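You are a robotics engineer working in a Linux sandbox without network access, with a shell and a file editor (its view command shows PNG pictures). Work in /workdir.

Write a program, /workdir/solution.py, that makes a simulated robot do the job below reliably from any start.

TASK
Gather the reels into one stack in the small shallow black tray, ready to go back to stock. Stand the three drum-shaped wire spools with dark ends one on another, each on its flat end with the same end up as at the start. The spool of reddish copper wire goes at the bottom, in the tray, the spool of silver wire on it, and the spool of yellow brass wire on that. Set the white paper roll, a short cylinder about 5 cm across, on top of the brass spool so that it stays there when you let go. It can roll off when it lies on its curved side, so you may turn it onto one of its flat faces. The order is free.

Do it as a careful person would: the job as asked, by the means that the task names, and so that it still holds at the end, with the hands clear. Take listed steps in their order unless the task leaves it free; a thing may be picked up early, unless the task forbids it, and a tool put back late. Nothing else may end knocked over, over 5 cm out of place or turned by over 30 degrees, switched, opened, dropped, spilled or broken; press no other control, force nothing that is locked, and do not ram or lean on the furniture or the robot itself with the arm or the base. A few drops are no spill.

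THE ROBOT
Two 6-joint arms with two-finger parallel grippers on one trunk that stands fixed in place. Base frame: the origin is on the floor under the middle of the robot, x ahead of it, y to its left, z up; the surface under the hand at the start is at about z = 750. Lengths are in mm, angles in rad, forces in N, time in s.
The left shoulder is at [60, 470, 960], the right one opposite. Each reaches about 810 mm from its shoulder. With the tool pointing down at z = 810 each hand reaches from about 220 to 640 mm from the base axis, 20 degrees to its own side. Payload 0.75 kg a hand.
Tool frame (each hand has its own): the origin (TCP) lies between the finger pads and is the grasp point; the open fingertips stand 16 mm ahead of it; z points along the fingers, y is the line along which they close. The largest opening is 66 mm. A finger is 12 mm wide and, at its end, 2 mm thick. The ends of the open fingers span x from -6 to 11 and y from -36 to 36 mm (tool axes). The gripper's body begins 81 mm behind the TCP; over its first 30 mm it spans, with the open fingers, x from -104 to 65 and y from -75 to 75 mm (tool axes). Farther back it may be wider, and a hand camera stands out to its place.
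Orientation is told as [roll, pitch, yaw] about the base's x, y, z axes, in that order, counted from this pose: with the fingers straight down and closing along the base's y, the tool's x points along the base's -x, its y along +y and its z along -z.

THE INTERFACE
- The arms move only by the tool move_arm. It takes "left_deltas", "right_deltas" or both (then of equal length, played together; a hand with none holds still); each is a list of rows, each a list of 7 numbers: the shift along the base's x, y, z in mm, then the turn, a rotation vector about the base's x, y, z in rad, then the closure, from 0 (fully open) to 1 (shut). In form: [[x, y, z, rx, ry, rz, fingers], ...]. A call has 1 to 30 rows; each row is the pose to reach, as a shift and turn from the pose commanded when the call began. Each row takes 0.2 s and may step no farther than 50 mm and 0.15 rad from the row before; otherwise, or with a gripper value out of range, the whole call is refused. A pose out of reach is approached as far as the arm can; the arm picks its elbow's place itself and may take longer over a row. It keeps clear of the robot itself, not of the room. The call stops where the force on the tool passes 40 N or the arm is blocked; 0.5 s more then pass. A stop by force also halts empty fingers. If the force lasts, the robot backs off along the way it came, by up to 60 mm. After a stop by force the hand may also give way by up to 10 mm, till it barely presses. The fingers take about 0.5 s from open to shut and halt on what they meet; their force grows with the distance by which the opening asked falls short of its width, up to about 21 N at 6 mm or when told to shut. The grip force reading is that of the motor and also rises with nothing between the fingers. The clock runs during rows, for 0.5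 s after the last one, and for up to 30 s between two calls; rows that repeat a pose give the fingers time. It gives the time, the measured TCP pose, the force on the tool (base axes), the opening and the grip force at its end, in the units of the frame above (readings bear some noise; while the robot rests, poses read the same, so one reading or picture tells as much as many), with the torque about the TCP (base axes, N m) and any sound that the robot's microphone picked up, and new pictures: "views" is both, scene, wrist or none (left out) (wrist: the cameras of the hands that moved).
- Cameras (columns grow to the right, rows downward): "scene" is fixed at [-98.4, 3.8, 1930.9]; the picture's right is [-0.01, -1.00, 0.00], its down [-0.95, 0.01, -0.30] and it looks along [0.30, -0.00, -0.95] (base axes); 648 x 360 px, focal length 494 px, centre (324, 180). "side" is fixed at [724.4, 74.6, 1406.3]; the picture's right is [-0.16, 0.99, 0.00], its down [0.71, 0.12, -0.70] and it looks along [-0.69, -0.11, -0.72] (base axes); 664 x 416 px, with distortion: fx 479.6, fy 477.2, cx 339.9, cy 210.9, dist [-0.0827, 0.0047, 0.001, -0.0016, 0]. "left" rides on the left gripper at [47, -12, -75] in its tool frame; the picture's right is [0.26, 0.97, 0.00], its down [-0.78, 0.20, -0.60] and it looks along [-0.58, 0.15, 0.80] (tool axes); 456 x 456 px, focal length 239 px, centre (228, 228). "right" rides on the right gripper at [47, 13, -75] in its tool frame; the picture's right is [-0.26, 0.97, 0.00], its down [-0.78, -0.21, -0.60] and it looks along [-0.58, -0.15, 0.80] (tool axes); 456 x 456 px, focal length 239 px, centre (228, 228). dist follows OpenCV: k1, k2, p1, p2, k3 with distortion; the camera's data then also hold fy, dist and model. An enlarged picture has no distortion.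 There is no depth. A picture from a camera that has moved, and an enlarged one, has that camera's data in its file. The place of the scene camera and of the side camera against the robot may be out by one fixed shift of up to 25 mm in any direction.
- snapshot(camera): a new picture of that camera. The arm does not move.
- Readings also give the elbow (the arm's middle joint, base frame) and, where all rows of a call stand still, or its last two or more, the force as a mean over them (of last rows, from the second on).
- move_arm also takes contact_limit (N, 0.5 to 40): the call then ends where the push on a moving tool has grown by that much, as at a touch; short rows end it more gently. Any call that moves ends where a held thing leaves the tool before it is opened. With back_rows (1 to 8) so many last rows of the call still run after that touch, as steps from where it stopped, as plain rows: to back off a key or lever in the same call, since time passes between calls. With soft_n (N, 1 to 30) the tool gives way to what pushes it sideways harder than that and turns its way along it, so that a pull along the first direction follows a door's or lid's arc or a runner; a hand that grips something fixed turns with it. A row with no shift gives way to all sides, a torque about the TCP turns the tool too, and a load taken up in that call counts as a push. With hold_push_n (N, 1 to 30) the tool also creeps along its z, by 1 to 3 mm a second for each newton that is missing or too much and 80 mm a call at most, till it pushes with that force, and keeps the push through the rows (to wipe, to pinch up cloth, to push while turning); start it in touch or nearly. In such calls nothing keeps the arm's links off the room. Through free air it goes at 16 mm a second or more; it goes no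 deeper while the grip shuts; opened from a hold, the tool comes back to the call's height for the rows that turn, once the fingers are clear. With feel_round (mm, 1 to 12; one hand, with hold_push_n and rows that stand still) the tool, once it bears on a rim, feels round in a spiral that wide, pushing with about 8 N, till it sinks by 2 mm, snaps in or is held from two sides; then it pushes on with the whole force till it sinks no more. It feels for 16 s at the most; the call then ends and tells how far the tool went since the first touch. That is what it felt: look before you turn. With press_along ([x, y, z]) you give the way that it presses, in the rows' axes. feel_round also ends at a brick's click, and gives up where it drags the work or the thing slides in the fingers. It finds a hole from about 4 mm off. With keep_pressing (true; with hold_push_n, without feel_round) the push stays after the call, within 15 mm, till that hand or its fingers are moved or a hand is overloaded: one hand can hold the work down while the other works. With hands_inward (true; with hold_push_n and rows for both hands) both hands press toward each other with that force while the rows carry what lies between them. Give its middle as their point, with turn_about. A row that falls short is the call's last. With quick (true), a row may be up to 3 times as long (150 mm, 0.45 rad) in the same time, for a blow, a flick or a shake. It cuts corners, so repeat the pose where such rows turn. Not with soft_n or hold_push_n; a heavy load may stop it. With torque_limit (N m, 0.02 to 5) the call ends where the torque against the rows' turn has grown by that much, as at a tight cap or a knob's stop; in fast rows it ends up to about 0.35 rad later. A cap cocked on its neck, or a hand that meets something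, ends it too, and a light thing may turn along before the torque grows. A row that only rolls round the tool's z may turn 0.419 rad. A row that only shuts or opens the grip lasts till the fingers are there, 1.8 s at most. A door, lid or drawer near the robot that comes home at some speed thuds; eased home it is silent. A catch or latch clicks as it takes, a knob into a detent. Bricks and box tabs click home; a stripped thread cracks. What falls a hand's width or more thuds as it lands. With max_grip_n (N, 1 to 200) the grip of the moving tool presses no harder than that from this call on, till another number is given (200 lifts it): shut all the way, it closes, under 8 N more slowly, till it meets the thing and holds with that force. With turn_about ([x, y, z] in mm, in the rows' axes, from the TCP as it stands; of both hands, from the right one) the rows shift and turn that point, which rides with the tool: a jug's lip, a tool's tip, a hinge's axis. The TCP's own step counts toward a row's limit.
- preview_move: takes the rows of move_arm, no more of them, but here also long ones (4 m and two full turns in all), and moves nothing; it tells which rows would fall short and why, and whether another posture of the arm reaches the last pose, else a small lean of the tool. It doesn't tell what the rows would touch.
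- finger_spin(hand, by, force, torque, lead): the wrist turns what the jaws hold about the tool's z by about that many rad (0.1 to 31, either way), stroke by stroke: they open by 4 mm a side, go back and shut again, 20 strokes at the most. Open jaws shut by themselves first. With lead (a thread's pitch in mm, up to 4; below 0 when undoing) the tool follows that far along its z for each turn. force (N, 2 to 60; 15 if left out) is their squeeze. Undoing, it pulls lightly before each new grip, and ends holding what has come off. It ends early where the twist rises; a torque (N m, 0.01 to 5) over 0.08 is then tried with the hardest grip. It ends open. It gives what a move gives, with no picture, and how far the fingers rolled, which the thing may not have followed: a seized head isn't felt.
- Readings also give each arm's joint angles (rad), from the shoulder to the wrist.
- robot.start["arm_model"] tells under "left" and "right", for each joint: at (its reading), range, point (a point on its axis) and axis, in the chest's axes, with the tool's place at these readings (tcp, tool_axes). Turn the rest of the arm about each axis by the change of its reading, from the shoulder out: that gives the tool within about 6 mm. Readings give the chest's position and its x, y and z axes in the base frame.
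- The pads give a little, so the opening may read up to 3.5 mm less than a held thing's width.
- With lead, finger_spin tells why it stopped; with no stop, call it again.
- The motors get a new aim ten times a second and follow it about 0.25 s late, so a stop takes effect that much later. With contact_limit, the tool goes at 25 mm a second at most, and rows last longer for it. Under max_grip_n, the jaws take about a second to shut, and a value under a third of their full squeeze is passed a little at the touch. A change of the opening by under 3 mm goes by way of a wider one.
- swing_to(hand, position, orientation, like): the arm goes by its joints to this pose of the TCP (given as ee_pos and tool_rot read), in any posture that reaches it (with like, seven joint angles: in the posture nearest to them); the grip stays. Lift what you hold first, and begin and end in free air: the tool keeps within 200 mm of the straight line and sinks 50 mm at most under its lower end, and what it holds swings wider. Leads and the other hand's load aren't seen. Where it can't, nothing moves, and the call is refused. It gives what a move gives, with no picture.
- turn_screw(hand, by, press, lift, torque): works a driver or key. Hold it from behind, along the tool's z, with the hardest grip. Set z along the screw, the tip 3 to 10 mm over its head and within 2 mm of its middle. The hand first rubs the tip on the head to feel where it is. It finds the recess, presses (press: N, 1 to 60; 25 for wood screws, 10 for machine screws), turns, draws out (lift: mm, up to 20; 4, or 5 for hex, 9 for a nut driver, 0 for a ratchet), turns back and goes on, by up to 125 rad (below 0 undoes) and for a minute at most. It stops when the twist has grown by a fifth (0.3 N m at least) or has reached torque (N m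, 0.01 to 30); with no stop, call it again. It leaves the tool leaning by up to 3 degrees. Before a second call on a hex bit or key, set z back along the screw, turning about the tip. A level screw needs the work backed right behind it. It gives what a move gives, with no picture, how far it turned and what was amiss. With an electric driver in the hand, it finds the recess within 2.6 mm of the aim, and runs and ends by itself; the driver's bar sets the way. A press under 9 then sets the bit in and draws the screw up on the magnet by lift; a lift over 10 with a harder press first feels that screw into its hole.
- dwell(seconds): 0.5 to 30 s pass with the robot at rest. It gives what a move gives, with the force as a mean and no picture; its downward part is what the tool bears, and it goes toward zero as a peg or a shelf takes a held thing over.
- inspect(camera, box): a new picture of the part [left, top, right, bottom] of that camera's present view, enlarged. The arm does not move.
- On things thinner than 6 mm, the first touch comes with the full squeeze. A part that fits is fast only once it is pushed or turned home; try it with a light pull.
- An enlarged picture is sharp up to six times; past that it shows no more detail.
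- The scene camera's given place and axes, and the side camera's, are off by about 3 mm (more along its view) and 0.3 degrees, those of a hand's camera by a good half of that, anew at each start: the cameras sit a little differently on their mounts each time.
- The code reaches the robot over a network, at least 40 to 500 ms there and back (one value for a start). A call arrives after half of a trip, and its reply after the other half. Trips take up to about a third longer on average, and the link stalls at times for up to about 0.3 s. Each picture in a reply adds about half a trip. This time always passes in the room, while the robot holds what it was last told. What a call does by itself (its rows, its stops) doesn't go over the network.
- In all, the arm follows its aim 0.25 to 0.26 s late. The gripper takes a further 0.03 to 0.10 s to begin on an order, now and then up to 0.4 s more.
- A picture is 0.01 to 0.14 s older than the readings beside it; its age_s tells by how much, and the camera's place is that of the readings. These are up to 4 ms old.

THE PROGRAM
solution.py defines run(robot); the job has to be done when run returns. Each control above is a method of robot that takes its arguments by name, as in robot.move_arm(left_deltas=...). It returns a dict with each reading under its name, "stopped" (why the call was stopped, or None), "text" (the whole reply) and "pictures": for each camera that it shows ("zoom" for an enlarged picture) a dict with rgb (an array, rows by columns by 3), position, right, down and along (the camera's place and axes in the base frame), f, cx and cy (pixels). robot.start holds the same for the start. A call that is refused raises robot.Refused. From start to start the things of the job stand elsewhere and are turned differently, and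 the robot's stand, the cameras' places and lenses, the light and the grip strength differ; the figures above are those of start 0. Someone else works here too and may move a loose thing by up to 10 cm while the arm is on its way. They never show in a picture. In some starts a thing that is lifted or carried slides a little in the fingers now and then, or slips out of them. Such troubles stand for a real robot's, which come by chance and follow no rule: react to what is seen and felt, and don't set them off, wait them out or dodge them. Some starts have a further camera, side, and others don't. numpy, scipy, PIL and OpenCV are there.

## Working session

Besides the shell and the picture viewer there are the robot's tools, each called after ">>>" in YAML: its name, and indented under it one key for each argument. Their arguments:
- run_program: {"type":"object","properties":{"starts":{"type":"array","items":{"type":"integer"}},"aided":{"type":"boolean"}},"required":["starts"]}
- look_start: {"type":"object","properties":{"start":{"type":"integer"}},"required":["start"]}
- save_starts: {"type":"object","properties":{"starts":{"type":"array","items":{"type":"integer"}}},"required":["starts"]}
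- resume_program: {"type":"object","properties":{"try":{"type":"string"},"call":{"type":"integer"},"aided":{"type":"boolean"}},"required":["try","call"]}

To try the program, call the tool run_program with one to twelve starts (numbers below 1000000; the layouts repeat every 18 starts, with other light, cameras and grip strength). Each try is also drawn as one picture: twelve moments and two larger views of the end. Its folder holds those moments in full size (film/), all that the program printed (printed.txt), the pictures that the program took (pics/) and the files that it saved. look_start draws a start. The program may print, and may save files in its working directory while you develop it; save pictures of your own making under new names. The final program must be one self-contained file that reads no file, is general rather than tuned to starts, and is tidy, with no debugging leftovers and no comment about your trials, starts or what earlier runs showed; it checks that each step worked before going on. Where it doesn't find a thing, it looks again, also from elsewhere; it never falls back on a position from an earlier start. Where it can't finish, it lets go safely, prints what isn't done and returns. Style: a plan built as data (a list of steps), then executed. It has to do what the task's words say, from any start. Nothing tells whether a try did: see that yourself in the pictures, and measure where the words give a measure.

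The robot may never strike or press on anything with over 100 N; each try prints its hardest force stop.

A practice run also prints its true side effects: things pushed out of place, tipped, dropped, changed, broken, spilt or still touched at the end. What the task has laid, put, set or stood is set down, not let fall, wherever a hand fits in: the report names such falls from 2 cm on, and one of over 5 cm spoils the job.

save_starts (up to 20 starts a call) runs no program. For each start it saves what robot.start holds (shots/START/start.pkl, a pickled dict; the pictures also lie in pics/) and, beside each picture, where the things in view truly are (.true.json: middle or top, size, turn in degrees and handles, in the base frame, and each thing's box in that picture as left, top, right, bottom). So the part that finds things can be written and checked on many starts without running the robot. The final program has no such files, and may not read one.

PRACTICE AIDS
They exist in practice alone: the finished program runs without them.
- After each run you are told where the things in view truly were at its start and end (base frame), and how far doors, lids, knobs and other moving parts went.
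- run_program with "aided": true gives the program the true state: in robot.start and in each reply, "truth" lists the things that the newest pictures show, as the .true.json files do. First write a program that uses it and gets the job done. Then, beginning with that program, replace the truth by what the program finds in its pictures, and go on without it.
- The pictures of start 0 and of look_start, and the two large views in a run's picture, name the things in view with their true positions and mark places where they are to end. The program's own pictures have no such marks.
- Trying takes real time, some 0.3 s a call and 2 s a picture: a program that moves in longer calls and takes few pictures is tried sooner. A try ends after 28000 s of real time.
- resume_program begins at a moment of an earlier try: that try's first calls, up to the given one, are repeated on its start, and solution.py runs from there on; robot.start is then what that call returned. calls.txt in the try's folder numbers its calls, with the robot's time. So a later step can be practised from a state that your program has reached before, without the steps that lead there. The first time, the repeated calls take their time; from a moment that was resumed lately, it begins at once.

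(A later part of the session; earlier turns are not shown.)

```bash
cd /workdir; ls; ls runs dev src; cat runs/004_start2/out.txt
```

```text
__pycache__
dev
pics
runs
shots
solution.py
src
start0
view
dev:
_all.py
an1.py
an10.py
an11.py
an12.py
an2.py
an3.py
an4.py
an5.py
an6.py
an7.py
an8.py
an9.py
ds.py
exp_base.py
fing.pkl
fit0.py
fits.pkl
kin.py
lib.py
mk.sh
mont.py
summ.py
x_move.py

runs:
002_start0
003_start1
003_start5
004_start2

src:
10_geometry.py
20_vision.py
30_arm.py
l d [ -75.2 -109.4 -128.5]: | [-4.5  2.7 -1.7] 0.8 | [ 1.3 -2.7  2. ] 0.5 | [-0.6  2.9 -3.1] 0.4 creep [0.  0.1 0.1]
l d [  0.6  -3.  -37. ]: | [ 0.5  0.6 -0.4] 0.1 | [ 2.  -2.8  3.5] 0.4 | [-0.7  2.5 -2.8] 0.4 creep [-0.2  0.2 -0.2]
l d [ 1.6 -1.1  3.7]: | [ 2.2 -0.7  0.4] 0.4 | [-1.2 -1.5 -1. ] 0.3 | [-0.2  1.5 -1.5] 0.4 creep [-0.1  0.3  0.1]
l d [-3.  -1.6  1.6]: | [-1.4  0.7 -0.1] 0.4 | [1.3 0.3 0.9] 0.5 | [ 0.9 -1.9  1.8] 0.3 creep [ 0.2 -0.4  0.2]
l d [ 0.4  1.7 -2.2]: | [-0.3  2.4 -1.6] 0.2 | [-0.3 -1.7  2.6] 0.3 | [-0.8  1.5 -1.9] 0.3 creep [-0.1  0.3 -0.2]
l d [ 3.2 -2.9  3.6]: | [ 0.7 -1.4  1.8] 0.4 | [-1.6  2.7 -1.5] 0.6 | [ 2.2 -3.2  0.6] 0.8 creep [ 0.3 -0.4  0.2]
l d [-6.6  2.8 -4.9]: | [-0.6  1.7 -1.4] 0.4 | [ 2.7 -2.5  2.3] 0.7 | [-3.5  3.6 -3.4] 0.8 creep [-0.2  0.3  0. ]
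l d [11.4 -2.9  3. ]: | [ 1.5 -1.5  2. ] 0.2 | [-0.3  0.9 -0.8] 0.2 | [ 0.  -1.8  0.3] 0.6 creep [ 0.3 -0.3  0.5]
l d [-5.1  1.8 21.5]: | [-0.3  0.   0. ] 0.4 | [-1.   2.4 -2.3] 0.3 | [ 0.8 -2.3  2.3] 0.5 creep [ 0.2 -0.4  0.2]
l d [ -1.    2.7 -32.5]: | [-0.4  3.2  0.4] 0.1 | [ 0.6 -1.8  2. ] 0.1 | [-1.   1.1 -2.4] 0.4 creep [0.  0.1 0.1]
l d [ 1.  -1.2 42.3]: | [ 1.9 -1.4  0.1] 0.3 | [-1.2  0.1 -0.2] 0.2 | [1.  0.4 1.4] 0.5 creep [ 0.3 -0.2  0.2]
l d [  68.7 -130.2   18.4]: | [-1.9 -0.8 -3.5] 0.7 | [2.3 0.  3.5] 0.7 | [-2.   0.3 -3.6] 0.3 creep [-0.2  0.1  0. ]
l d [  2.2  -0.4 -36.4]: | [-0.4  1.  -1.6] 0.2 | [ 0.5 -1.2  1.4] 0.2 | [-0.4  1.4 -3.5] 0.3 creep [0.  0.1 0.1]
l d [-1.2 -2.   3.4]: | [ 1.4 -0.8  1.4] 0.4 | [-1.2  0.1 -4.4] 0.4 | [0.9 0.4 0.9] 0.4 creep [ 0.1 -0.1  0.7]
l d [0.  2.8 0.4]: | [-0.   0.9 -3.8] 0.5 | [-1.4 -0.4 -0.2] 0.5 | [1.5 0.  3.4] 0.5 creep [ 0.2 -0.1  0.1]
l d [-6.5 -6.3 -5.8]: | [-0.3 -2.2  5.5] 0.9 | [ 2.  -0.2  3.6] 0.6 | [-2.7  2.1 -4. ] 0.8 creep [-0.2  0.1 -0.5]
l d [6.6 2.5 5.7]: | [ 1.8 -0.1 -3.7] 0.5 | [-3.   2.6 -3.7] 1.0 | [ 4.5 -4.7  6. ] 1.4 creep [ 0.2 -0.2  0.4]
l d [ 5.5 -0.4 -8.8]: | [-0.9  2.5  2.2] 0.2 | [-1.8 -0.7  0.2] 0.5 | [-0.2 -0.1 -0.7] 0.2 creep [ 0.2 -0.1  0.1]
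l d [7.8 9.8 7.4]: | [-2.1  3.  -7.6] 1.3 | [ 0.6 -2.6  0.2] 0.7 | [0.3 1.1 0.8] 0.3 creep [ 0.2 -0.1  0.6]
l d [-16.8  -6.2  13.3]: | [ 0.2 -1.  -2. ] 0.2 | [ 1.  -0.4 -0.1] 0.3 | [ 0.6 -0.3  0.3] 0.1 creep [-0.1 -0.5  0.5]
l d [ -0.5   0.8 -30.8]: | [0.2 0.8 6.1] 0.8 | [-0.3 -0.5  1.4] 0.2 | [ 0.1  0.5 -2.2] 0.2 creep [-0.3  0.1 -0.4]
l d [ 0.2 -0.6 42.6]: | [-0.1 -0.6 -4.8] 0.4 | [-1.4  1.8 -1.5] 0.5 | [ 2.7 -4.   7. ] 1.3 creep [ 0.1  0.  -0.2]
r d [  42.8 -108.6 -171.1]: | [-2.5 -4.2 -0.9] 1.5 | [0.2 2.7 2.4] 0.3 | [ 0.  -2.2 -2.2] 0.2 creep [-0.2 -0.3 -0.2]
r d [  0.2   2.5 -37.6]: | [-1.3  0.   0.6] 0.3 | [2.7 0.9 1.1] 0.7 | [-2.7 -1.6 -2. ] 0.6 creep [-0.4 -0.2  0. ]
r d [ 2.1 -1.5  2.3]: | [ 0.3 -0.4 -1. ] 0.1 | [0.  1.6 2.4] 0.3 | [-1.3 -1.7 -1.5] 0.1 creep [-0.2 -0.4 -0.4]
r d [2.7 2.9 0.2]: | [0.2 1.4 2.9] 0.2 | [-0.6  0.7  0.2] 0.2 | [ 0.3 -0.3 -0.3] 0.3 creep [ 0.  -0.1  0. ]
r d [-0.6  1.   1.5]: | [-1.5  2.9  0.1] 0.2 | [ 0.7 -2.3 -0.8] 0.4 | [-0.8  0.5 -0.6] 0.2 creep [0.4 0.7 0.5]
r d [ 0.9  0.8 -1.7]: | [-0.5 -0.3  0.5] 0.3 | [ 0.8  0.5 -0.7] 0.3 | [ 0.5 -0.6 -0.6] 0.2 creep [0.1 0.3 0.5]
r d [1.4 3.8 3.4]: | [-1.3 -1.3 -0.3] 0.2 | [0.  0.2 1.6] 0.1 | [-0.8 -0.3 -1.2] 0.5 creep [-0.2 -0.4 -0.5]
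r d [-7.9  3.  -3.6]: | [0.3 1.  0.3] 0.2 | [ 0.  -1.7 -1.3] 0.5 | [-0.8  2.   1.6] 0.3 creep [0.3 0.5 0.5]
r d [ 7.  -8.4 21.9]: | [ 2.5  0.  -1.9] 0.3 | [-0.9  0.3 -0.9] 0.4 | [ 0.8 -0.4  2.2] 0.3 creep [0.3 0.2 0.1]
r d [ -1.1   0.2 -32.3]: | [-1.9  0.4  0.5] 0.7 | [ 1.5  0.  -0.3] 0.1 | [-2.1 -1.  -2.9] 0.2 creep [-0.3 -0.2  0.1]
r d [ 2.4  1.2 42.8]: | [2.2 0.  2. ] 0.5 | [-1.3  0.1 -0.6] 0.5 | [1.5 0.  2.6] 0.2 creep [0.4 0.3 0.3]
r d [ 68.1 129.7  17.1]: | [-3.6  0.7 -6.8] 0.5 | [ 2.7 -1.  -0.9] 0.5 | [-1.5  1.4 -3.1] 0.3 creep [-0.2 -0.1  0. ]
r d [  1.7  -1.3 -36.9]: | [ 0.1 -1.8  2.1] 0.5 | [0.6 0.9 0.9] 0.1 | [-0.9 -0.7 -5.2] 0.5 creep [-0.1 -0.1  0. ]
r d [ 2.8 -1.3  7. ]: | [1.  0.4 0.9] 0.5 | [-1.5 -0.1 -3.8] 0.3 | [ 0.2 -1.1 -0.3] 0.2 creep [0.3 0.4 0.8]
r d [-2.3  0.3 -2.9]: | [-1.   1.   1.1] 0.2 | [ 0.  -1.5 -1.5] 0.3 | [0.5 1.1 4.2] 0.2 creep [0.2 0.3 0.3]
r d [-0.6  1.6 -5.9]: | [1.3 1.8 5.4] 0.9 | [-1.5 -1.3 -0.7] 0.1 | [ 1.2 -0.2  0.8] 0.2 creep [0.3 0.2 0.1]
r d [-6.   0.3 -0.8]: | [-0.7  1.  -4.4] 0.3 | [ 0.8 -0.6 -3.8] 0.2 | [-1.9 -0.7  0.9] 0.3 creep [-0.5 -0.5  0.2]
r d [ 7.7  3.4 -5.8]: | [ 2.5 -0.   7.5] 0.7 | [-1.7  1.  -0.4] 0.3 | [ 1.3 -1.2 -0.6] 0.6 creep [ 0.2  0.1 -0.1]
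r d [-0.4  7.9  4.9]: | [-1.   1.4  1.9] 0.2 | [ 1.7 -0.6 -1. ] 0.4 | [-0.8  0.3 -0.8] 0.3 creep [ 0.   0.1 -0.1]
r d [ -1.2 -10.2  23.3]: | [ 1.4 -2.1 -7.5] 0.7 | [-1.   0.7  0.3] 0.1 | [ 0.9 -0.4  1. ] 0.2 creep [0.2 0.1 0.2]
r d [ -1.1   0.3 -31.2]: | [-1.5  1.   6.6] 0.6 | [ 0.  -0.5  0.2] 0.1 | [-0.3  0.5  0.2] 0.3 creep [ 0.2  0.2 -0.1]
r d [ 0.1 -0.7 39.9]: | [ 0.  -0.8 -7.2] 0.6 | [-0.3  0.2  1.2] 0.3 | [0.2 0.6 2.3] 0.3 creep [ 0.1 -0.1 -0.2]
[120, -50, 840] right hand would fall short: row 20, 21, 22 (row 20: the arm would meet the robot's body; short by 4.0 mm and 0.0 rad; no clear posture reac
[180, -50, 830] right hand would fall short: row 20, 21, 22, 23, 24, 25, 26, 27 (row 20: the arm would meet the robot's body; short by 4.0 mm and 0.0 rad; n
```

```bash
cd /workdir; cat src/10_geometry.py; cat src/30_arm.py; cat dev/x_move.py; cat dev/mk.sh
```

```text
import math
from dataclasses import dataclass, field

import cv2
import numpy as np
from scipy import ndimage
from scipy.spatial.transform import Rotation

# Lengths are in mm, angles in rad, forces in N.
TABLE_Z = 750.0
SPOOL_R, SPOOL_H, FLANGE_H, WIRE_R, HUB_R = 29.85, 26.0, 3.0, 25.0, 7.9
ROLL_R, ROLL_L = 25.0, 40.0
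TRAY_L, TRAY_W, TRAY_H, TRAY_FLOOR = 150.0, 80.0, 16.0, 4.0
TRAY_CORNER, TRAY_RIM, TRAY_FILLET = 30.0, 1.2, 8.0
UP = np.array([0.0, 0.0, 1.0])


# ---------------------------------------------------------------- geometry

def unit(v):
    return v / np.linalg.norm(v, axis=-1, keepdims=True)


def turn(vector):
    return Rotation.from_rotvec(vector).as_matrix()


def turn_vector(matrix):
    return Rotation.from_matrix(matrix).as_rotvec()


def turn_onto(a, b):
    """The smallest turn that takes the direction a to the direction b."""
    axis = np.cross(a, b)
    size = np.linalg.norm(axis)
    return turn(axis * math.atan2(size, a @ b) / size) if size > 1e-9 else np.eye(3)


def angle_between(a, b):
    return math.atan2(np.linalg.norm(np.cross(a, b)), a @ b)


def wrap(angle, period=2 * math.pi):
    return (angle + period / 2) % period - period / 2


def heading(yaw):
    return np.array([math.cos(yaw), math.sin(yaw), 0.0])


def yaw_of(v):
    return math.atan2(v[1], v[0])


class Pose:
    """A frame: its origin p and its axes, the columns of R."""

    def __init__(self, p=(0, 0, 0), R=np.eye(3)):
        self.p, self.R = np.array(p, float), np.array(R, float)

    def __mul__(self, other):
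        return Pose(self.p + self.R @ other.p, self.R @ other.R)

    def inverse(self):
        return Pose(-self.R.T @ self.p, self.R.T)

    def apply(self, points):
        return points @ self.R.T + self.p

    def shifted(self, shift):
        return Pose(self.p + shift, self.R)

    def nudged(self, step):
        """Shifted by step[:3] and turned about its own origin by step[3:]."""
        return Pose(self.p + step[:3], turn(step[3:]) @ self.R)

    def step_to(self, other):
        return np.r_[other.p - self.p, turn_vector(other.R @ self.R.T)]


FINGERS_DOWN = np.diag([-1.0, 1.0, -1.0])


def tool_axes(yaw, tilt):
    """Tool axes with a level closing line; the fingers lean from straight down toward yaw by tilt."""
    return turn(UP * yaw) @ turn([0.0, -tilt, 0.0]) @ FINGERS_DOWN


# ------------------------------------------------------------------ shapes
# A shape gives, for an eye in its own frame, points on its visible edges, their tangents and their weights.

def ring(radius, z, count, weight):
    a = np.arange(count) * 2 * math.pi / count
    c, s, o = np.cos(a), np.sin(a), np.zeros(count)
    return np.c_[radius * c, radius * s, o + z], np.c_[-s, c, o], o + weight


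def joined(parts):
    return tuple(np.concatenate(column) for column in zip(*parts))


def behind_cylinder(points, eye, radius, bottom, top):
    """Which points a cylinder round the z axis hides from the eye."""
    ray = eye - points
    a = (ray[:, :2] ** 2).sum(1) + 1e-9
    b = (ray[:, :2] * points[:, :2]).sum(1)
    root = np.sqrt(np.maximum(b * b - a * ((points[:, :2] ** 2).sum(1) - (radius - 0.1) ** 2), 0))
    rise = np.where(np.abs(ray[:, 2]) < 1e-6, 1e-6, ray[:, 2])
    t0, t1 = (bottom + 0.1 - points[:, 2]) / rise, (top - 0.1 - points[:, 2]) / rise
    enter = np.maximum.reduce([(-b - root) / a, np.minimum(t0, t1), np.zeros(len(a))])
    leave = np.minimum.reduce([(-b + root) / a, np.maximum(t0, t1), np.ones(len(a))])
    return leave > enter


class Shape:
    cylinders = ()
    darker = 0.0        # how surely its full-weight edges are darker inside than outside, on the bench

    def hides(self, points, eye):
        hidden = np.zeros(len(points), bool)
        for cylinder in self.cylinders:
            hidden |= behind_cylinder(points, eye, *cylinder)
        return hidden

    def edges(self, eye):
        points, tangents, weights = self.all_edges(eye)
        seen = ~self.hides(points, eye)
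        return points[seen], tangents[seen], weights[seen]


class Spool(Shape):
    """Its origin is in its middle and z points through the top end."""
    radius, height, darker = SPOOL_R, SPOOL_H, 0.3
    top = SPOOL_H / 2
    cylinders = ((SPOOL_R, top - FLANGE_H, top), (WIRE_R, -top, top), (SPOOL_R, -top, FLANGE_H - top))

    def all_edges(self, eye):
        parts = [ring(HUB_R, self.top, 24, 0.5)]
        for z, face in ((self.top, 1), (self.top - FLANGE_H, -1), (FLANGE_H - self.top, 1), (-self.top, -1)):
            points, tangents, weights = ring(SPOOL_R, z, 72, 1.0)
            crease = (face * (eye[2] - z) > 0) & (((eye - points) * points)[:, :2].sum(1) > 0)
            parts.append((points, tangents, np.where(crease, 0.4, weights)))
        return joined(parts)


class Roll(Shape):
    """Its origin is in its middle and z is its axis."""
    radius, height = ROLL_R, ROLL_L
    cylinders = ((ROLL_R, -ROLL_L / 2, ROLL_L / 2),)

    def all_edges(self, eye):
        parts = [ring(ROLL_R, side * ROLL_L / 2, 80, 1.0) for side in (-1, 1)]
        z = np.linspace(-0.46, 0.46, 22) * ROLL_L
        spread = math.acos(min(1.0, ROLL_R / max(np.linalg.norm(eye[:2]), 1e-6)))
        for side in (-1, 1):
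            line = ROLL_R * heading(yaw_of(eye) + side * spread) + np.outer(z, UP)
            parts.append((line, np.tile(UP, (len(z), 1)), np.ones(len(z))))
        return joined(parts)


class Tray(Shape):
    """Its origin is in the middle of its underside and x runs along it."""
    radius, height, darker = TRAY_L / 2, TRAY_H, 0.9

    def __init__(self):
        corner = np.array([TRAY_L / 2 - TRAY_CORNER, TRAY_W / 2 - TRAY_CORNER, 0.0])
        core, outward = [], []
        for k, signs in enumerate([(1, 1, 0), (-1, 1, 0), (-1, -1, 0), (1, -1, 0)]):
            here, following = corner * signs, corner * (-signs[1], signs[0], 0)
            for a in np.linspace(0, math.pi / 2, 12):
                core.append(here)
                outward.append(heading(k * math.pi / 2 + a))
            for t in np.linspace(0, 1, int(np.linalg.norm(following - here) / 4))[1:-1]:
                core.append(here + t * (following - here))
                outward.append(outward[-1])
        self.outward = np.array(outward)
        self.outline = np.array(core) + TRAY_CORNER * self.outward

    def all_edges(self, eye):
        ray = eye - self.outline - TRAY_H / 2 * UP
        out = (ray * self.outward).sum(1)
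        grazed = unit(ray[:, 2:] * self.outward - out[:, None] * UP)
        rim = self.outline - TRAY_RIM * self.outward + (TRAY_H - TRAY_RIM) * UP
        fillet = self.outline + TRAY_FILLET * (UP - self.outward + grazed)
        tangents, near, wall = np.cross(UP, self.outward), out > 0, out > 0.3 * ray[:, 2]
        outline = np.where(near[:, None], fillet, rim + TRAY_RIM * grazed)
        return joined([(outline, tangents, np.where(wall, 0.4, 1.0)),
                       ((rim - TRAY_RIM * grazed)[wall], tangents[wall], np.full(wall.sum(), 0.3))])


SPOOL, ROLL, TRAY = Spool(), Roll(), Tray()


# -------------------------------------------------------------------- arms

LEVER = np.array([1, 1, 1, 200, 200, 200.0])                    # weighs turns against shifts
STICTION = np.array([3.5, 16.0, 9.5, 2.5, 5.0, 3.5]) / 1000     # how far each joint trails its aim


def damped_solve(jacobian, step, damping):
    weighted = jacobian.T * LEVER ** 2
    return np.linalg.solve(weighted @ jacobian + damping ** 2 * np.eye(6), weighted @ step)


class Chain:
    """The kinematics of one arm, in the base frame."""

    def __init__(self, start, side):
        model = start["arm_model"][side]
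        chest = Pose(start["chest position"], np.array(start["chest axes"]).T)
        self.used = [i for i, axis in enumerate(model["axis"]) if np.linalg.norm(axis) > 0.5]
        self.at = np.array(model["at"])[self.used]
        self.limits = np.array(model["range"])[self.used]
        self.points = chest.apply(np.array(model["point"])[self.used])
        self.axes = unit(np.array(model["axis"])[self.used] @ chest.R.T)
        self.tool = chest * Pose(model["tcp"], Rotation.from_matrix(np.array(model["tool_axes"]).T).as_matrix())
        self.shoulder = self.points[1]

    def forward(self, q):
        """The tool's pose and the Jacobian."""
        link, axes, points = Pose(), [], []
        for axis, point, spin in zip(self.axes, self.points, turn(self.axes * (q - self.at)[:, None])):
            axes.append(link.R @ axis)
            points.append(link.apply(point))
            link = link * Pose(point - spin @ point, spin)
        tool = link * self.tool
        return tool, np.c_[np.cross(axes, tool.p - np.array(points)), axes].T

    def inverse(self, goal, q, rounds=30):
        """Joint angles near q for the goal, and how far they miss it."""
        for _ in range(rounds):
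            tool, jacobian = self.forward(q)
            step = tool.step_to(goal)
            miss = np.linalg.norm(step * LEVER)
            if miss < 0.02:
                break
            change = damped_solve(jacobian, step, 2.0 + 0.3 * miss)
            q = q + change * min(1.0, 0.4 / np.abs(change).max())
        return q, miss


class Arm:
    """Moves one hand along straight lines, leading each joint by the friction that holds it back."""

    def __init__(self, robot, side):
        self.robot, self.side = robot, side
        self.chain = Chain(robot.start, side)
        self.offsets = np.zeros(6)      # true joint angles less their readings
        self.sag = np.zeros(6)          # the middle of each joint's dead band
        self.closure = 0.0
        self.take(robot.start)
        self.aim = self.read

    def take(self, reply):
        side = self.side
        axes = Rotation.from_euler("xyz", reply[side + "_tool_rot"]).as_matrix() @ FINGERS_DOWN
        self.read = Pose(reply[side + "_ee_pos"], axes)
        self.q = self.chain.inverse(self.read, np.array(reply[side + "_joint angles"])[self.chain.used], 3)[0]
        self.jacobian = self.chain.forward(self.q)[1]
        self.gap, self.force = reply[side + "_finger_gap"], np.array(reply[side + "_force"])

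    @property
    def pose(self):
        """The best estimate of where the tool truly is."""
        return self.read.nudged(self.jacobian @ self.offsets)

    def send(self, aims, **options):
        rows = [[*map(float, self.aim.step_to(aim)), self.closure] for aim in aims]
        reply = self.robot.move_arm(**{self.side + "_deltas": rows}, **options)
        self.take(reply)
        self.aim = self.read.nudged(self.jacobian @ self.sag) if reply["stopped"] else aims[-1]
        return reply

    def move(self, goal, pace=25.0, rest=2, free=True, **options):
        """Go straight to the goal, pace mm a row. free says that nothing is expected in the way."""
        start, q, q_start = self.pose, self.q, self.q
        step = start.step_to(goal)
        count = max(1, math.ceil(np.linalg.norm(step[:3]) / pace), math.ceil(np.linalg.norm(step[3:]) / 0.1))
        aims, jacobian = [], self.jacobian
        for k in range(1, count + 1):
            true_pose, before = start.nudged(step * k / count), q
            q = self.chain.inverse(true_pose, q + self.offsets, 8)[0] - self.offsets
            jacobian = self.chain.forward(q)[1]
            way = np.clip((q - before) * count / 0.0008, -1, 1)
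            aims.append(true_pose.nudged(jacobian @ (self.sag + way * STICTION - self.offsets)))
        aims = spaced([self.aim] + aims)
        while len(aims) + rest > 30:
            reply = self.send(aims[:20], **options)
            if reply["stopped"]:
                return reply
            aims = aims[20:]
        reply = self.send(aims + aims[-1:] * rest, **options)
        if free and not reply["stopped"]:
            lag = damped_solve(self.jacobian, self.read.step_to(self.aim), 15.0)
            slid = (self.q - q_start) * way > 0.002
            self.sag = lag - np.where(slid, way * STICTION, np.clip(lag - self.sag, -STICTION, STICTION))
        return reply


def spaced(aims):
    """The aims after the first, with more put in where a step would be too long for one row."""
    rows = []
    for before, after in zip(aims, aims[1:]):
        step = before.step_to(after)
        count = math.ceil(max(np.linalg.norm(step[:3]) / 48, np.linalg.norm(step[3:]) / 0.14, 1))
        rows += [before.nudged(step * k / count) for k in range(1, count + 1)]
    return rows

def run(robot):
    import pickle
    out=open('out.txt','w'); log=[]
    rng=np.random.default_rng(1)
    for side,sg in(('left',1),('right',-1)):
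        arm=Arm(robot,side)
        if side=='right': arm.take(robot.dwell(seconds=.5))
        for c in ([330,sg*150,850],[400,sg*20,860]):
            c=np.array(c,float); R=tool_axes(yaw_of(c-arm.chain.shoulder),0.1)
            goals=[c+[0,0,40],c]+[c+rng.normal(size=3)*s for s in (2,2,2,4,4,8)]+[c+[0,0,20],c+[0,0,-10],c+[0,0,30]]
            for g in goals:
                G=Pose(g,R); line='%s d %s:'%(side[0],np.round(g-arm.pose.p,1))
                for it in range(3):
                    q0=arm.q; qg=arm.chain.inverse(G,arm.q)[0]; lag0=damped_solve(arm.jacobian,arm.read.step_to(arm.aim),15.); sag0=arm.sag
                    r=arm.move(G); e=G.step_to(arm.pose)
                    line+=' | %s %.1f'%(np.round(e[:3],1),np.degrees(np.linalg.norm(e[3:])))
                    q1=arm.q
                    if it==2: arm.take(robot.dwell(seconds=1)); line+=' creep %s'%np.round(G.step_to(arm.pose)[:3]-e[:3],1)
                    log.append((side,q0,qg,q1,lag0,damped_solve(arm.jacobian,arm.read.step_to(arm.aim),15.),sag0,it))
                print(line,file=out)
        arm.move(Pose([330,sg*380,1000],tool_axes(-sg*.5,0)))
    pickle.dump(log,open('mv.pkl','wb'))
    arm=Arm(robot,'right'); arm.take(robot.dwell(seconds=.5)); arm.aim=arm.read
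    def pv(ps,R):
        r=robot.preview_move(right_deltas=[[*map(float,arm.aim.step_to(Pose(p,R))),0] for p in ps]); print(ps[-1],r['text'][:140],file=out)
    pv([[120,-50,950]]+[[120,-50,z] for z in range(880,839,-2)],tool_axes(0,0))
    pv([[300,-50,830]]+[[x,-50,830] for x in range(230,179,-2)],tool_axes(0,-.8))
    out.close()
#!/bin/bash
# mk.sh [extra files]: solution.py from the sources
cd /workdir; cat src/[0-9]*.py "$@" > solution.py; python3 -m py_compile solution.py && wc -l solution.py
```

```bash
cd /workdir; cat src/20_vision.py; cat dev/lib.py; cat dev/ds.py
```

```text
# ------------------------------------------------------------------ vision

class View:
    """A picture and its camera. mask marks the pixels that may show the thing sought."""

    def __init__(self, picture, camera=None):
        axes = np.array([picture["right"], picture["down"], picture["along"]]).T
        self.camera = camera or Pose(picture["position"], Rotation.from_matrix(axes).as_matrix())
        self.focal = picture["f"]
        self.centre = np.array([picture["cx"], picture["cy"]]) - 0.5
        self.rgb = np.asarray(picture["rgb"], np.float32)
        self.mask = np.zeros(self.rgb.shape[:2], np.uint8)
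        self.mask[3:-3, 3:-3] = 1
        r, g, b = np.moveaxis(self.rgb, 2, 0)
        self.grey = cv2.GaussianBlur((r + g + b) / 3, (0, 0), 0.7)
        self.yellow = cv2.GaussianBlur((r + g) / 2 - b, (0, 0), 1.2)
        self.bright = np.percentile(self.grey[::4, ::4], 85)
        self._directions = None

    def project(self, points):
        local = (points - self.camera.p) @ self.camera.R
        return self.centre + self.focal * local[..., :2] / np.maximum(local[..., 2:], 1.0)

    def shows(self, pixels):
        return self.sample(self.mask, pixels, 0) > 0

    @staticmethod
    def sample(image, pixels, order=1):
        return ndimage.map_coordinates(image, [pixels[..., 1], pixels[..., 0]], order=order, mode="nearest")

    def cover(self, points, margin):
        """Mask out a convex body, given by its corners."""
        hull = cv2.convexHull(np.clip(self.project(points), -2e4, 2e4).round().astype(np.int32))
        cv2.fillConvexPoly(self.mask, hull, 0)
        cv2.polylines(self.mask, [hull], True, 0, 2 * margin + 1)

    def outline(self, shape, pose, others=()):
        """The shape's edge points that this view shows: own coordinates, pixels, pixel normals, weights."""
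        points, tangents, weights = shape.edges(pose.inverse().apply(self.camera.p))
        placed = pose.apply(points)
        pixels = self.project(placed)
        along = unit(self.project(pose.apply(points + 0.1 * tangents)) - pixels + 1e-9)
        seen = self.shows(pixels)
        for other, other_pose in others:
            into = other_pose.inverse()
            seen &= ~other.hides(into.apply(placed), into.apply(self.camera.p))
        normals = np.c_[-along[:, 1], along[:, 0]]
        normals *= np.where(((pixels - self.project(pose.p)) * normals).sum(1) < 0, -1, 1)[:, None]
        return points[seen], pixels[seen], normals[seen], weights[seen]

    def edges_across(self, pixels, normals, reach, darker, count=4):
        """The strongest edges along each outward normal: their offsets, and strengths from 0 to 1."""
        offsets = np.arange(-reach - 1, reach + 1.01, 0.5)
        sideways = np.c_[normals[:, 1], -normals[:, 0]]
        grid = (pixels[:, None, None] + offsets[:, None, None] * normals[:, None, None]
                + np.array([-1.5, 0.0, 1.5])[:, None] * sideways[:, None, None])
        grey = self.sample(self.grey, grid).mean(2)
        rise = np.gradient(grey, 0.5, axis=1)
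        slope = np.hypot(rise, 2 * np.gradient(self.sample(self.yellow, grid).mean(2), 0.5, axis=1))
        strength = slope ** 2 / (slope ** 2 + 3.0 ** 2)
        onto_bench = (rise > 0) * np.clip(np.roll(grey, -2, axis=1) / (0.5 * self.bright), 0, 1) ** 2
        strength *= 1 - darker[:, None] * (1 - onto_bench)
        slope = slope * (grey + 20) ** 1.2
        before, here, after = slope[:, :-2], slope[:, 1:-1], slope[:, 2:]
        peak = (here > before) & (here >= after) & self.shows(grid[:, 1:-1, 1])
        place = offsets[1:-1] + 0.25 * (after - before) / np.maximum(2 * here - before - after, 1e-6)
        strength = strength[:, 1:-1] * peak
        best = np.argsort(-strength, axis=1)[:, :count]
        return np.take_along_axis(place, best, 1), np.take_along_axis(strength, best, 1)

    def directions(self, blur):
        """Each pixel's edge strength times the cosine and the sine of twice its direction."""
        if self._directions is None:
            xx = yy = xy = 0
            for image in (self.grey, 2 * self.yellow):
                gy, gx = np.gradient(image)
                xx, yy, xy = xx + gx * gx, yy + gy * gy, xy + gx * gy
            self._directions = np.dstack([xx - yy, 2 * xy]) / (xx + yy + 4.0 ** 2)[..., None]
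        return cv2.GaussianBlur(self._directions * self.mask[..., None], (0, 0), blur)


@dataclass
class Fit:
    pose: Pose
    support: float      # share of the visible outline that lies on edges of the picture
    seen: float         # share of the outline that is in view
    information: np.ndarray
    score: float = -9.0


def spread(shift, tilt, spin, height=None):
    """The information matrix of a pose that is known to these standard deviations."""
    return np.diag(1.0 / np.array([shift, shift, height or shift, tilt, tilt, spin]) ** 2)


def settle_shape(view, shape, pose, expected, information, others, reach):
    """Move the shape from pose till its outline lies on the nearest edges, held near expected by information."""
    for reach_now, widths in ((reach, (reach / 2, reach / 3, reach / 4)), (3.0, (1.2, 1.0, 0.8))):
        points, pixels, normals, weights = view.outline(shape, pose, others)
        if len(points) < 12:
            return Fit(pose, 0.0, 0.0, information)
        offsets, strengths = view.edges_across(pixels, normals, reach_now, shape.darker * (weights == 1))

        def across(candidate):
            return ((view.project(candidate.apply(points)) - pixels) * normals).sum(1)

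        slopes = np.array([across(pose.nudged(step)) / step.sum()
                           for step in np.diag([0.1, 0.1, 0.1, 0.002, 0.002, 0.002])]).T
        for width in widths:
            misses = offsets - across(pose)[:, None]
            pulls = strengths / (1 + (misses / width) ** 2 / 2) ** 2
            rows = np.arange(len(points)), pulls.argmax(1)
            trust = pulls[rows] * weights / max(width, 1.5) ** 2
            total = (slopes.T * trust) @ slopes + information
            pull = slopes.T @ (trust * misses[rows]) + information @ pose.step_to(expected)
            pose = pose.nudged(np.linalg.solve(total, pull))
    agreement = (strengths * np.exp(-0.5 * ((offsets - across(pose)[:, None]) / 0.9) ** 2)).max(1)
    support = float(agreement @ weights / weights.sum())
    seen = float(weights.sum() / shape.edges(pose.inverse().apply(view.camera.p))[2].sum())
    off = pose.step_to(expected)
    score = support * min(1.0, 0.6 + seen) - 0.006 * off @ information @ off
    return Fit(pose, support, seen, total, score)


def fit_shape(view, shape, starts, expected, information, others=(), hops=10):
    """The best fit from any of starts; small hops take it off neighbouring edges."""
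    best = max((settle_shape(view, shape, start, expected, information, others, 8.0) for start in starts),
               key=lambda fit: fit.score)
    chance = np.random.default_rng(0)
    for _ in range(hops):
        loose = np.linalg.inv(best.information / 250 + information)
        hop = np.linalg.cholesky(loose) @ chance.standard_normal(6)
        fit = settle_shape(view, shape, best.pose.nudged(hop), expected, information, others, 6.0)
        if fit.score > best.score:
            best = fit
    return best


def search_shape(view, shape, poses, radius, count, others=()):
    """The likeliest places of the shape within radius of any of poses, in their level plane."""
    pixel = np.linalg.norm(poses[0].p - view.camera.p) / view.focal
    blur = max(1.0, 1.3 / pixel)
    field_, pitch = view.directions(blur), 1.3 * blur * pixel
    line = np.arange(-radius, radius + pitch, pitch)
    tile = max(8, int(0.2 * pixel * view.focal / pitch))
    scores = np.zeros((len(poses), len(line), len(line)), np.float32)
    for k, pose in enumerate(poses):
        for i in range(0, len(line), tile):
            for j in range(0, len(line), tile):
                shifts = np.dstack(np.meshgrid(line[i:i + tile], line[j:j + tile], [0.0], indexing="ij"))
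                scores[k, i:i + tile, j:j + tile] = outline_scores(view, field_, shape, pose, shifts, others)
    best = scores.max(0) * (np.hypot(*np.meshgrid(line, line)) <= radius + pitch)
    peaks = np.argwhere((best == ndimage.maximum_filter(best, int(12 / pitch) | 1)) & (best > 0.1))
    peaks = sorted(peaks, key=lambda ij: -best[tuple(ij)])[:count]
    return [poses[scores[:, i, j].argmax()].shifted([line[i], line[j], 0.0]) for i, j in peaks]


def outline_scores(view, field_, shape, pose, shifts, others):
    """How well the outline matches the edge directions at each of some nearby shifts."""
    middle = shifts.mean((0, 1))
    centred = pose.shifted(middle)
    if (centred.p - view.camera.p) @ view.camera.R[:, 2] < 40:
        return 0.0
    points, tangents, weights = (a[::2] for a in shape.edges(centred.inverse().apply(view.camera.p)))
    along = unit(view.project(centred.apply(points + 0.1 * tangents)) - view.project(centred.apply(points)) + 1e-9)
    pattern = np.c_[along[:, 1] ** 2 - along[:, 0] ** 2, -2 * along[:, 0] * along[:, 1]] * weights[:, None]
    pixels = view.project(pose.apply(points) + shifts[:, :, None]).round().astype(int)
    u, v = np.clip(pixels[..., 0], 0, field_.shape[1] - 1), np.clip(pixels[..., 1], 0, field_.shape[0] - 1)
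    shown = view.mask[v, u]
    match = ((field_[v, u] * pattern).sum(3) * shown).sum(2)
    return match / np.maximum(shown @ weights, 0.6 * weights.sum())


class Fingertips(Shape):
    """The edges of the two fingers that stand out against the bench, in the tool frame."""
    TIP_FRONT, TIP_BACK = np.array([8.55, 0.75, 17.1]), np.array([-1.5, 0.4, 16.2])
    RIDGE, INNER = np.array([0.151, 0.468, -0.871]), np.array([-0.341, 0.094, -0.935])

    def __init__(self, gap):
        self.half = np.array([0.0, gap / 2, 0.0])

    def all_edges(self, eye):
        parts = []
        for start, way, length, count in ((self.TIP_FRONT, self.RIDGE, 30, 24), (self.TIP_BACK, self.INNER, 30, 24),
                                          (self.TIP_FRONT, unit(self.TIP_BACK - self.TIP_FRONT), 8.5, 8)):
            line = self.half + start + np.outer(np.linspace(1.5, length, count), way)
            for mirror in ([1, 1, 1], [1, -1, 1]):
                parts.append((line * mirror, np.tile(way * mirror, (count, 1)), np.ones(count)))
        return joined(parts)

    def bodies(self):
        """The corners of each finger."""
        flip = np.array([-1, 1, 1])
        corners = np.array([self.TIP_FRONT, self.TIP_BACK, self.TIP_FRONT + 85 * self.RIDGE,
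                            self.TIP_FRONT + 80 * self.INNER * flip, self.TIP_BACK + 85 * self.INNER,
                            self.TIP_BACK + 85 * self.RIDGE * flip]) + self.half
        return corners, corners * [1, -1, 1]
import glob, pickle, sys, json, time
_src=''.join(open(f).read() for f in sorted(glob.glob('/workdir/src/[0-9]*.py')))
exec(compile(_src,'/workdir/dev/_all.py','exec')); open('/workdir/dev/_all.py','w').write(_src)
np.set_printoptions(suppress=True,linewidth=200,precision=1)
def load(d): return pickle.load(open(f'/workdir/runs/{d}/log.pkl','rb'))
def rpose(r,h): return Pose(r[h+'_ee_pos'],Rotation.from_euler('xyz',r[h+'_tool_rot']).as_matrix()@FINGERS_DOWN)
def truth(things,name):
    for x in things:
        if x['name']==name and 'centre' in x:
            c=np.array(x['centre']); y=math.radians(x['yaw'])
            if 'spool' in name: return SPOOL,Pose(c)
            if 'tray' in name: return TRAY,Pose([c[0],c[1],750],turn(UP*y))
            return ROLL,Pose(c,turn(UP*y)@turn([0,math.pi/2,0]))
def draw(view,items,scale=1,crop=None,gamma=.7,label=''):
    im=(np.clip(view.rgb/255,0,1)**gamma*255).astype(np.uint8)
    im[view.mask==0]=im[view.mask==0]*.7+np.array([0,0,60])
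    o=np.zeros(2)
    if crop is not None:
        c,half,size=crop; scale=size/(2*half); o=np.array(c)-half
        im=cv2.warpAffine(im,np.array([[scale,0,-o[0]*scale],[0,scale,-o[1]*scale]]),(size,size),flags=cv2.INTER_CUBIC)
    elif scale!=1: im=cv2.warpAffine(im,np.array([[scale,0,0],[0,scale,0.]]),(int(im.shape[1]*scale),int(im.shape[0]*scale)),flags=cv2.INTER_CUBIC)
    im=np.ascontiguousarray(im)
    for it in items:
        shape,pose,col=it[:3]
        for u in view.outline(shape,pose,it[3] if len(it)>3 else ())[1]:
            u=((u-o)*scale).round().astype(int); cv2.rectangle(im,tuple(map(int,u)),tuple(map(int,u+(0,1))),col,-1)
    cv2.putText(im,label,(3,12),0,.42,(255,60,0),1,cv2.LINE_AA)
    return im
def sheet(ims,cols,name='a'):
    h=max(i.shape[0] for i in ims); w=max(i.shape[1] for i in ims); rows=(len(ims)+cols-1)//cols
    m=np.zeros((rows*h,cols*w,3),np.uint8)
    for k,i in enumerate(ims): m[(k//cols)*h:(k//cols)*h+i.shape[0],(k%cols)*w:(k%cols)*w+i.shape[1]]=i
    cv2.imwrite(f'/workdir/view/{name}.png',m[...,::-1])
from lib import *
def dataset(runs=('003_start1','003_start5')):
    out=[]
    for run in runs:
        log=load(run); st=log[0][1]; T=st['truth']; mount={}
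        for h in('left','right'):
            r=[r for t,r in log if t=='fing' and h in r['pictures']][0]
            m=rpose(r,h).inverse()*View(r['pictures'][h]).camera
            f=fit_shape(View(r['pictures'][h],m),Fingertips(r[h+'_finger_gap']),[Pose([a,b,0]) for a in(-2,2) for b in(-2,2)],Pose(),spread(2,.003,.003),hops=3)
            mount[h]=f.pose.inverse()*m
        for tag,r in log:
            if 'left_ee_pos' in r: last=r
            if '/' not in tag or not r['pictures']: continue
            key=list(r['pictures'])[0]
            if key!='zoom': h=key
            tool=rpose(last,h); v=View(r['pictures'][key],tool*mount[h])
            for b in Fingertips(66).bodies(): v.cover(tool.apply(b),int(3*v.focal/239))
            out.append((run,tag.replace(' wire spool',''),h,tool,v,*truth(T,tag.split('/')[0]),last))
    return out
```

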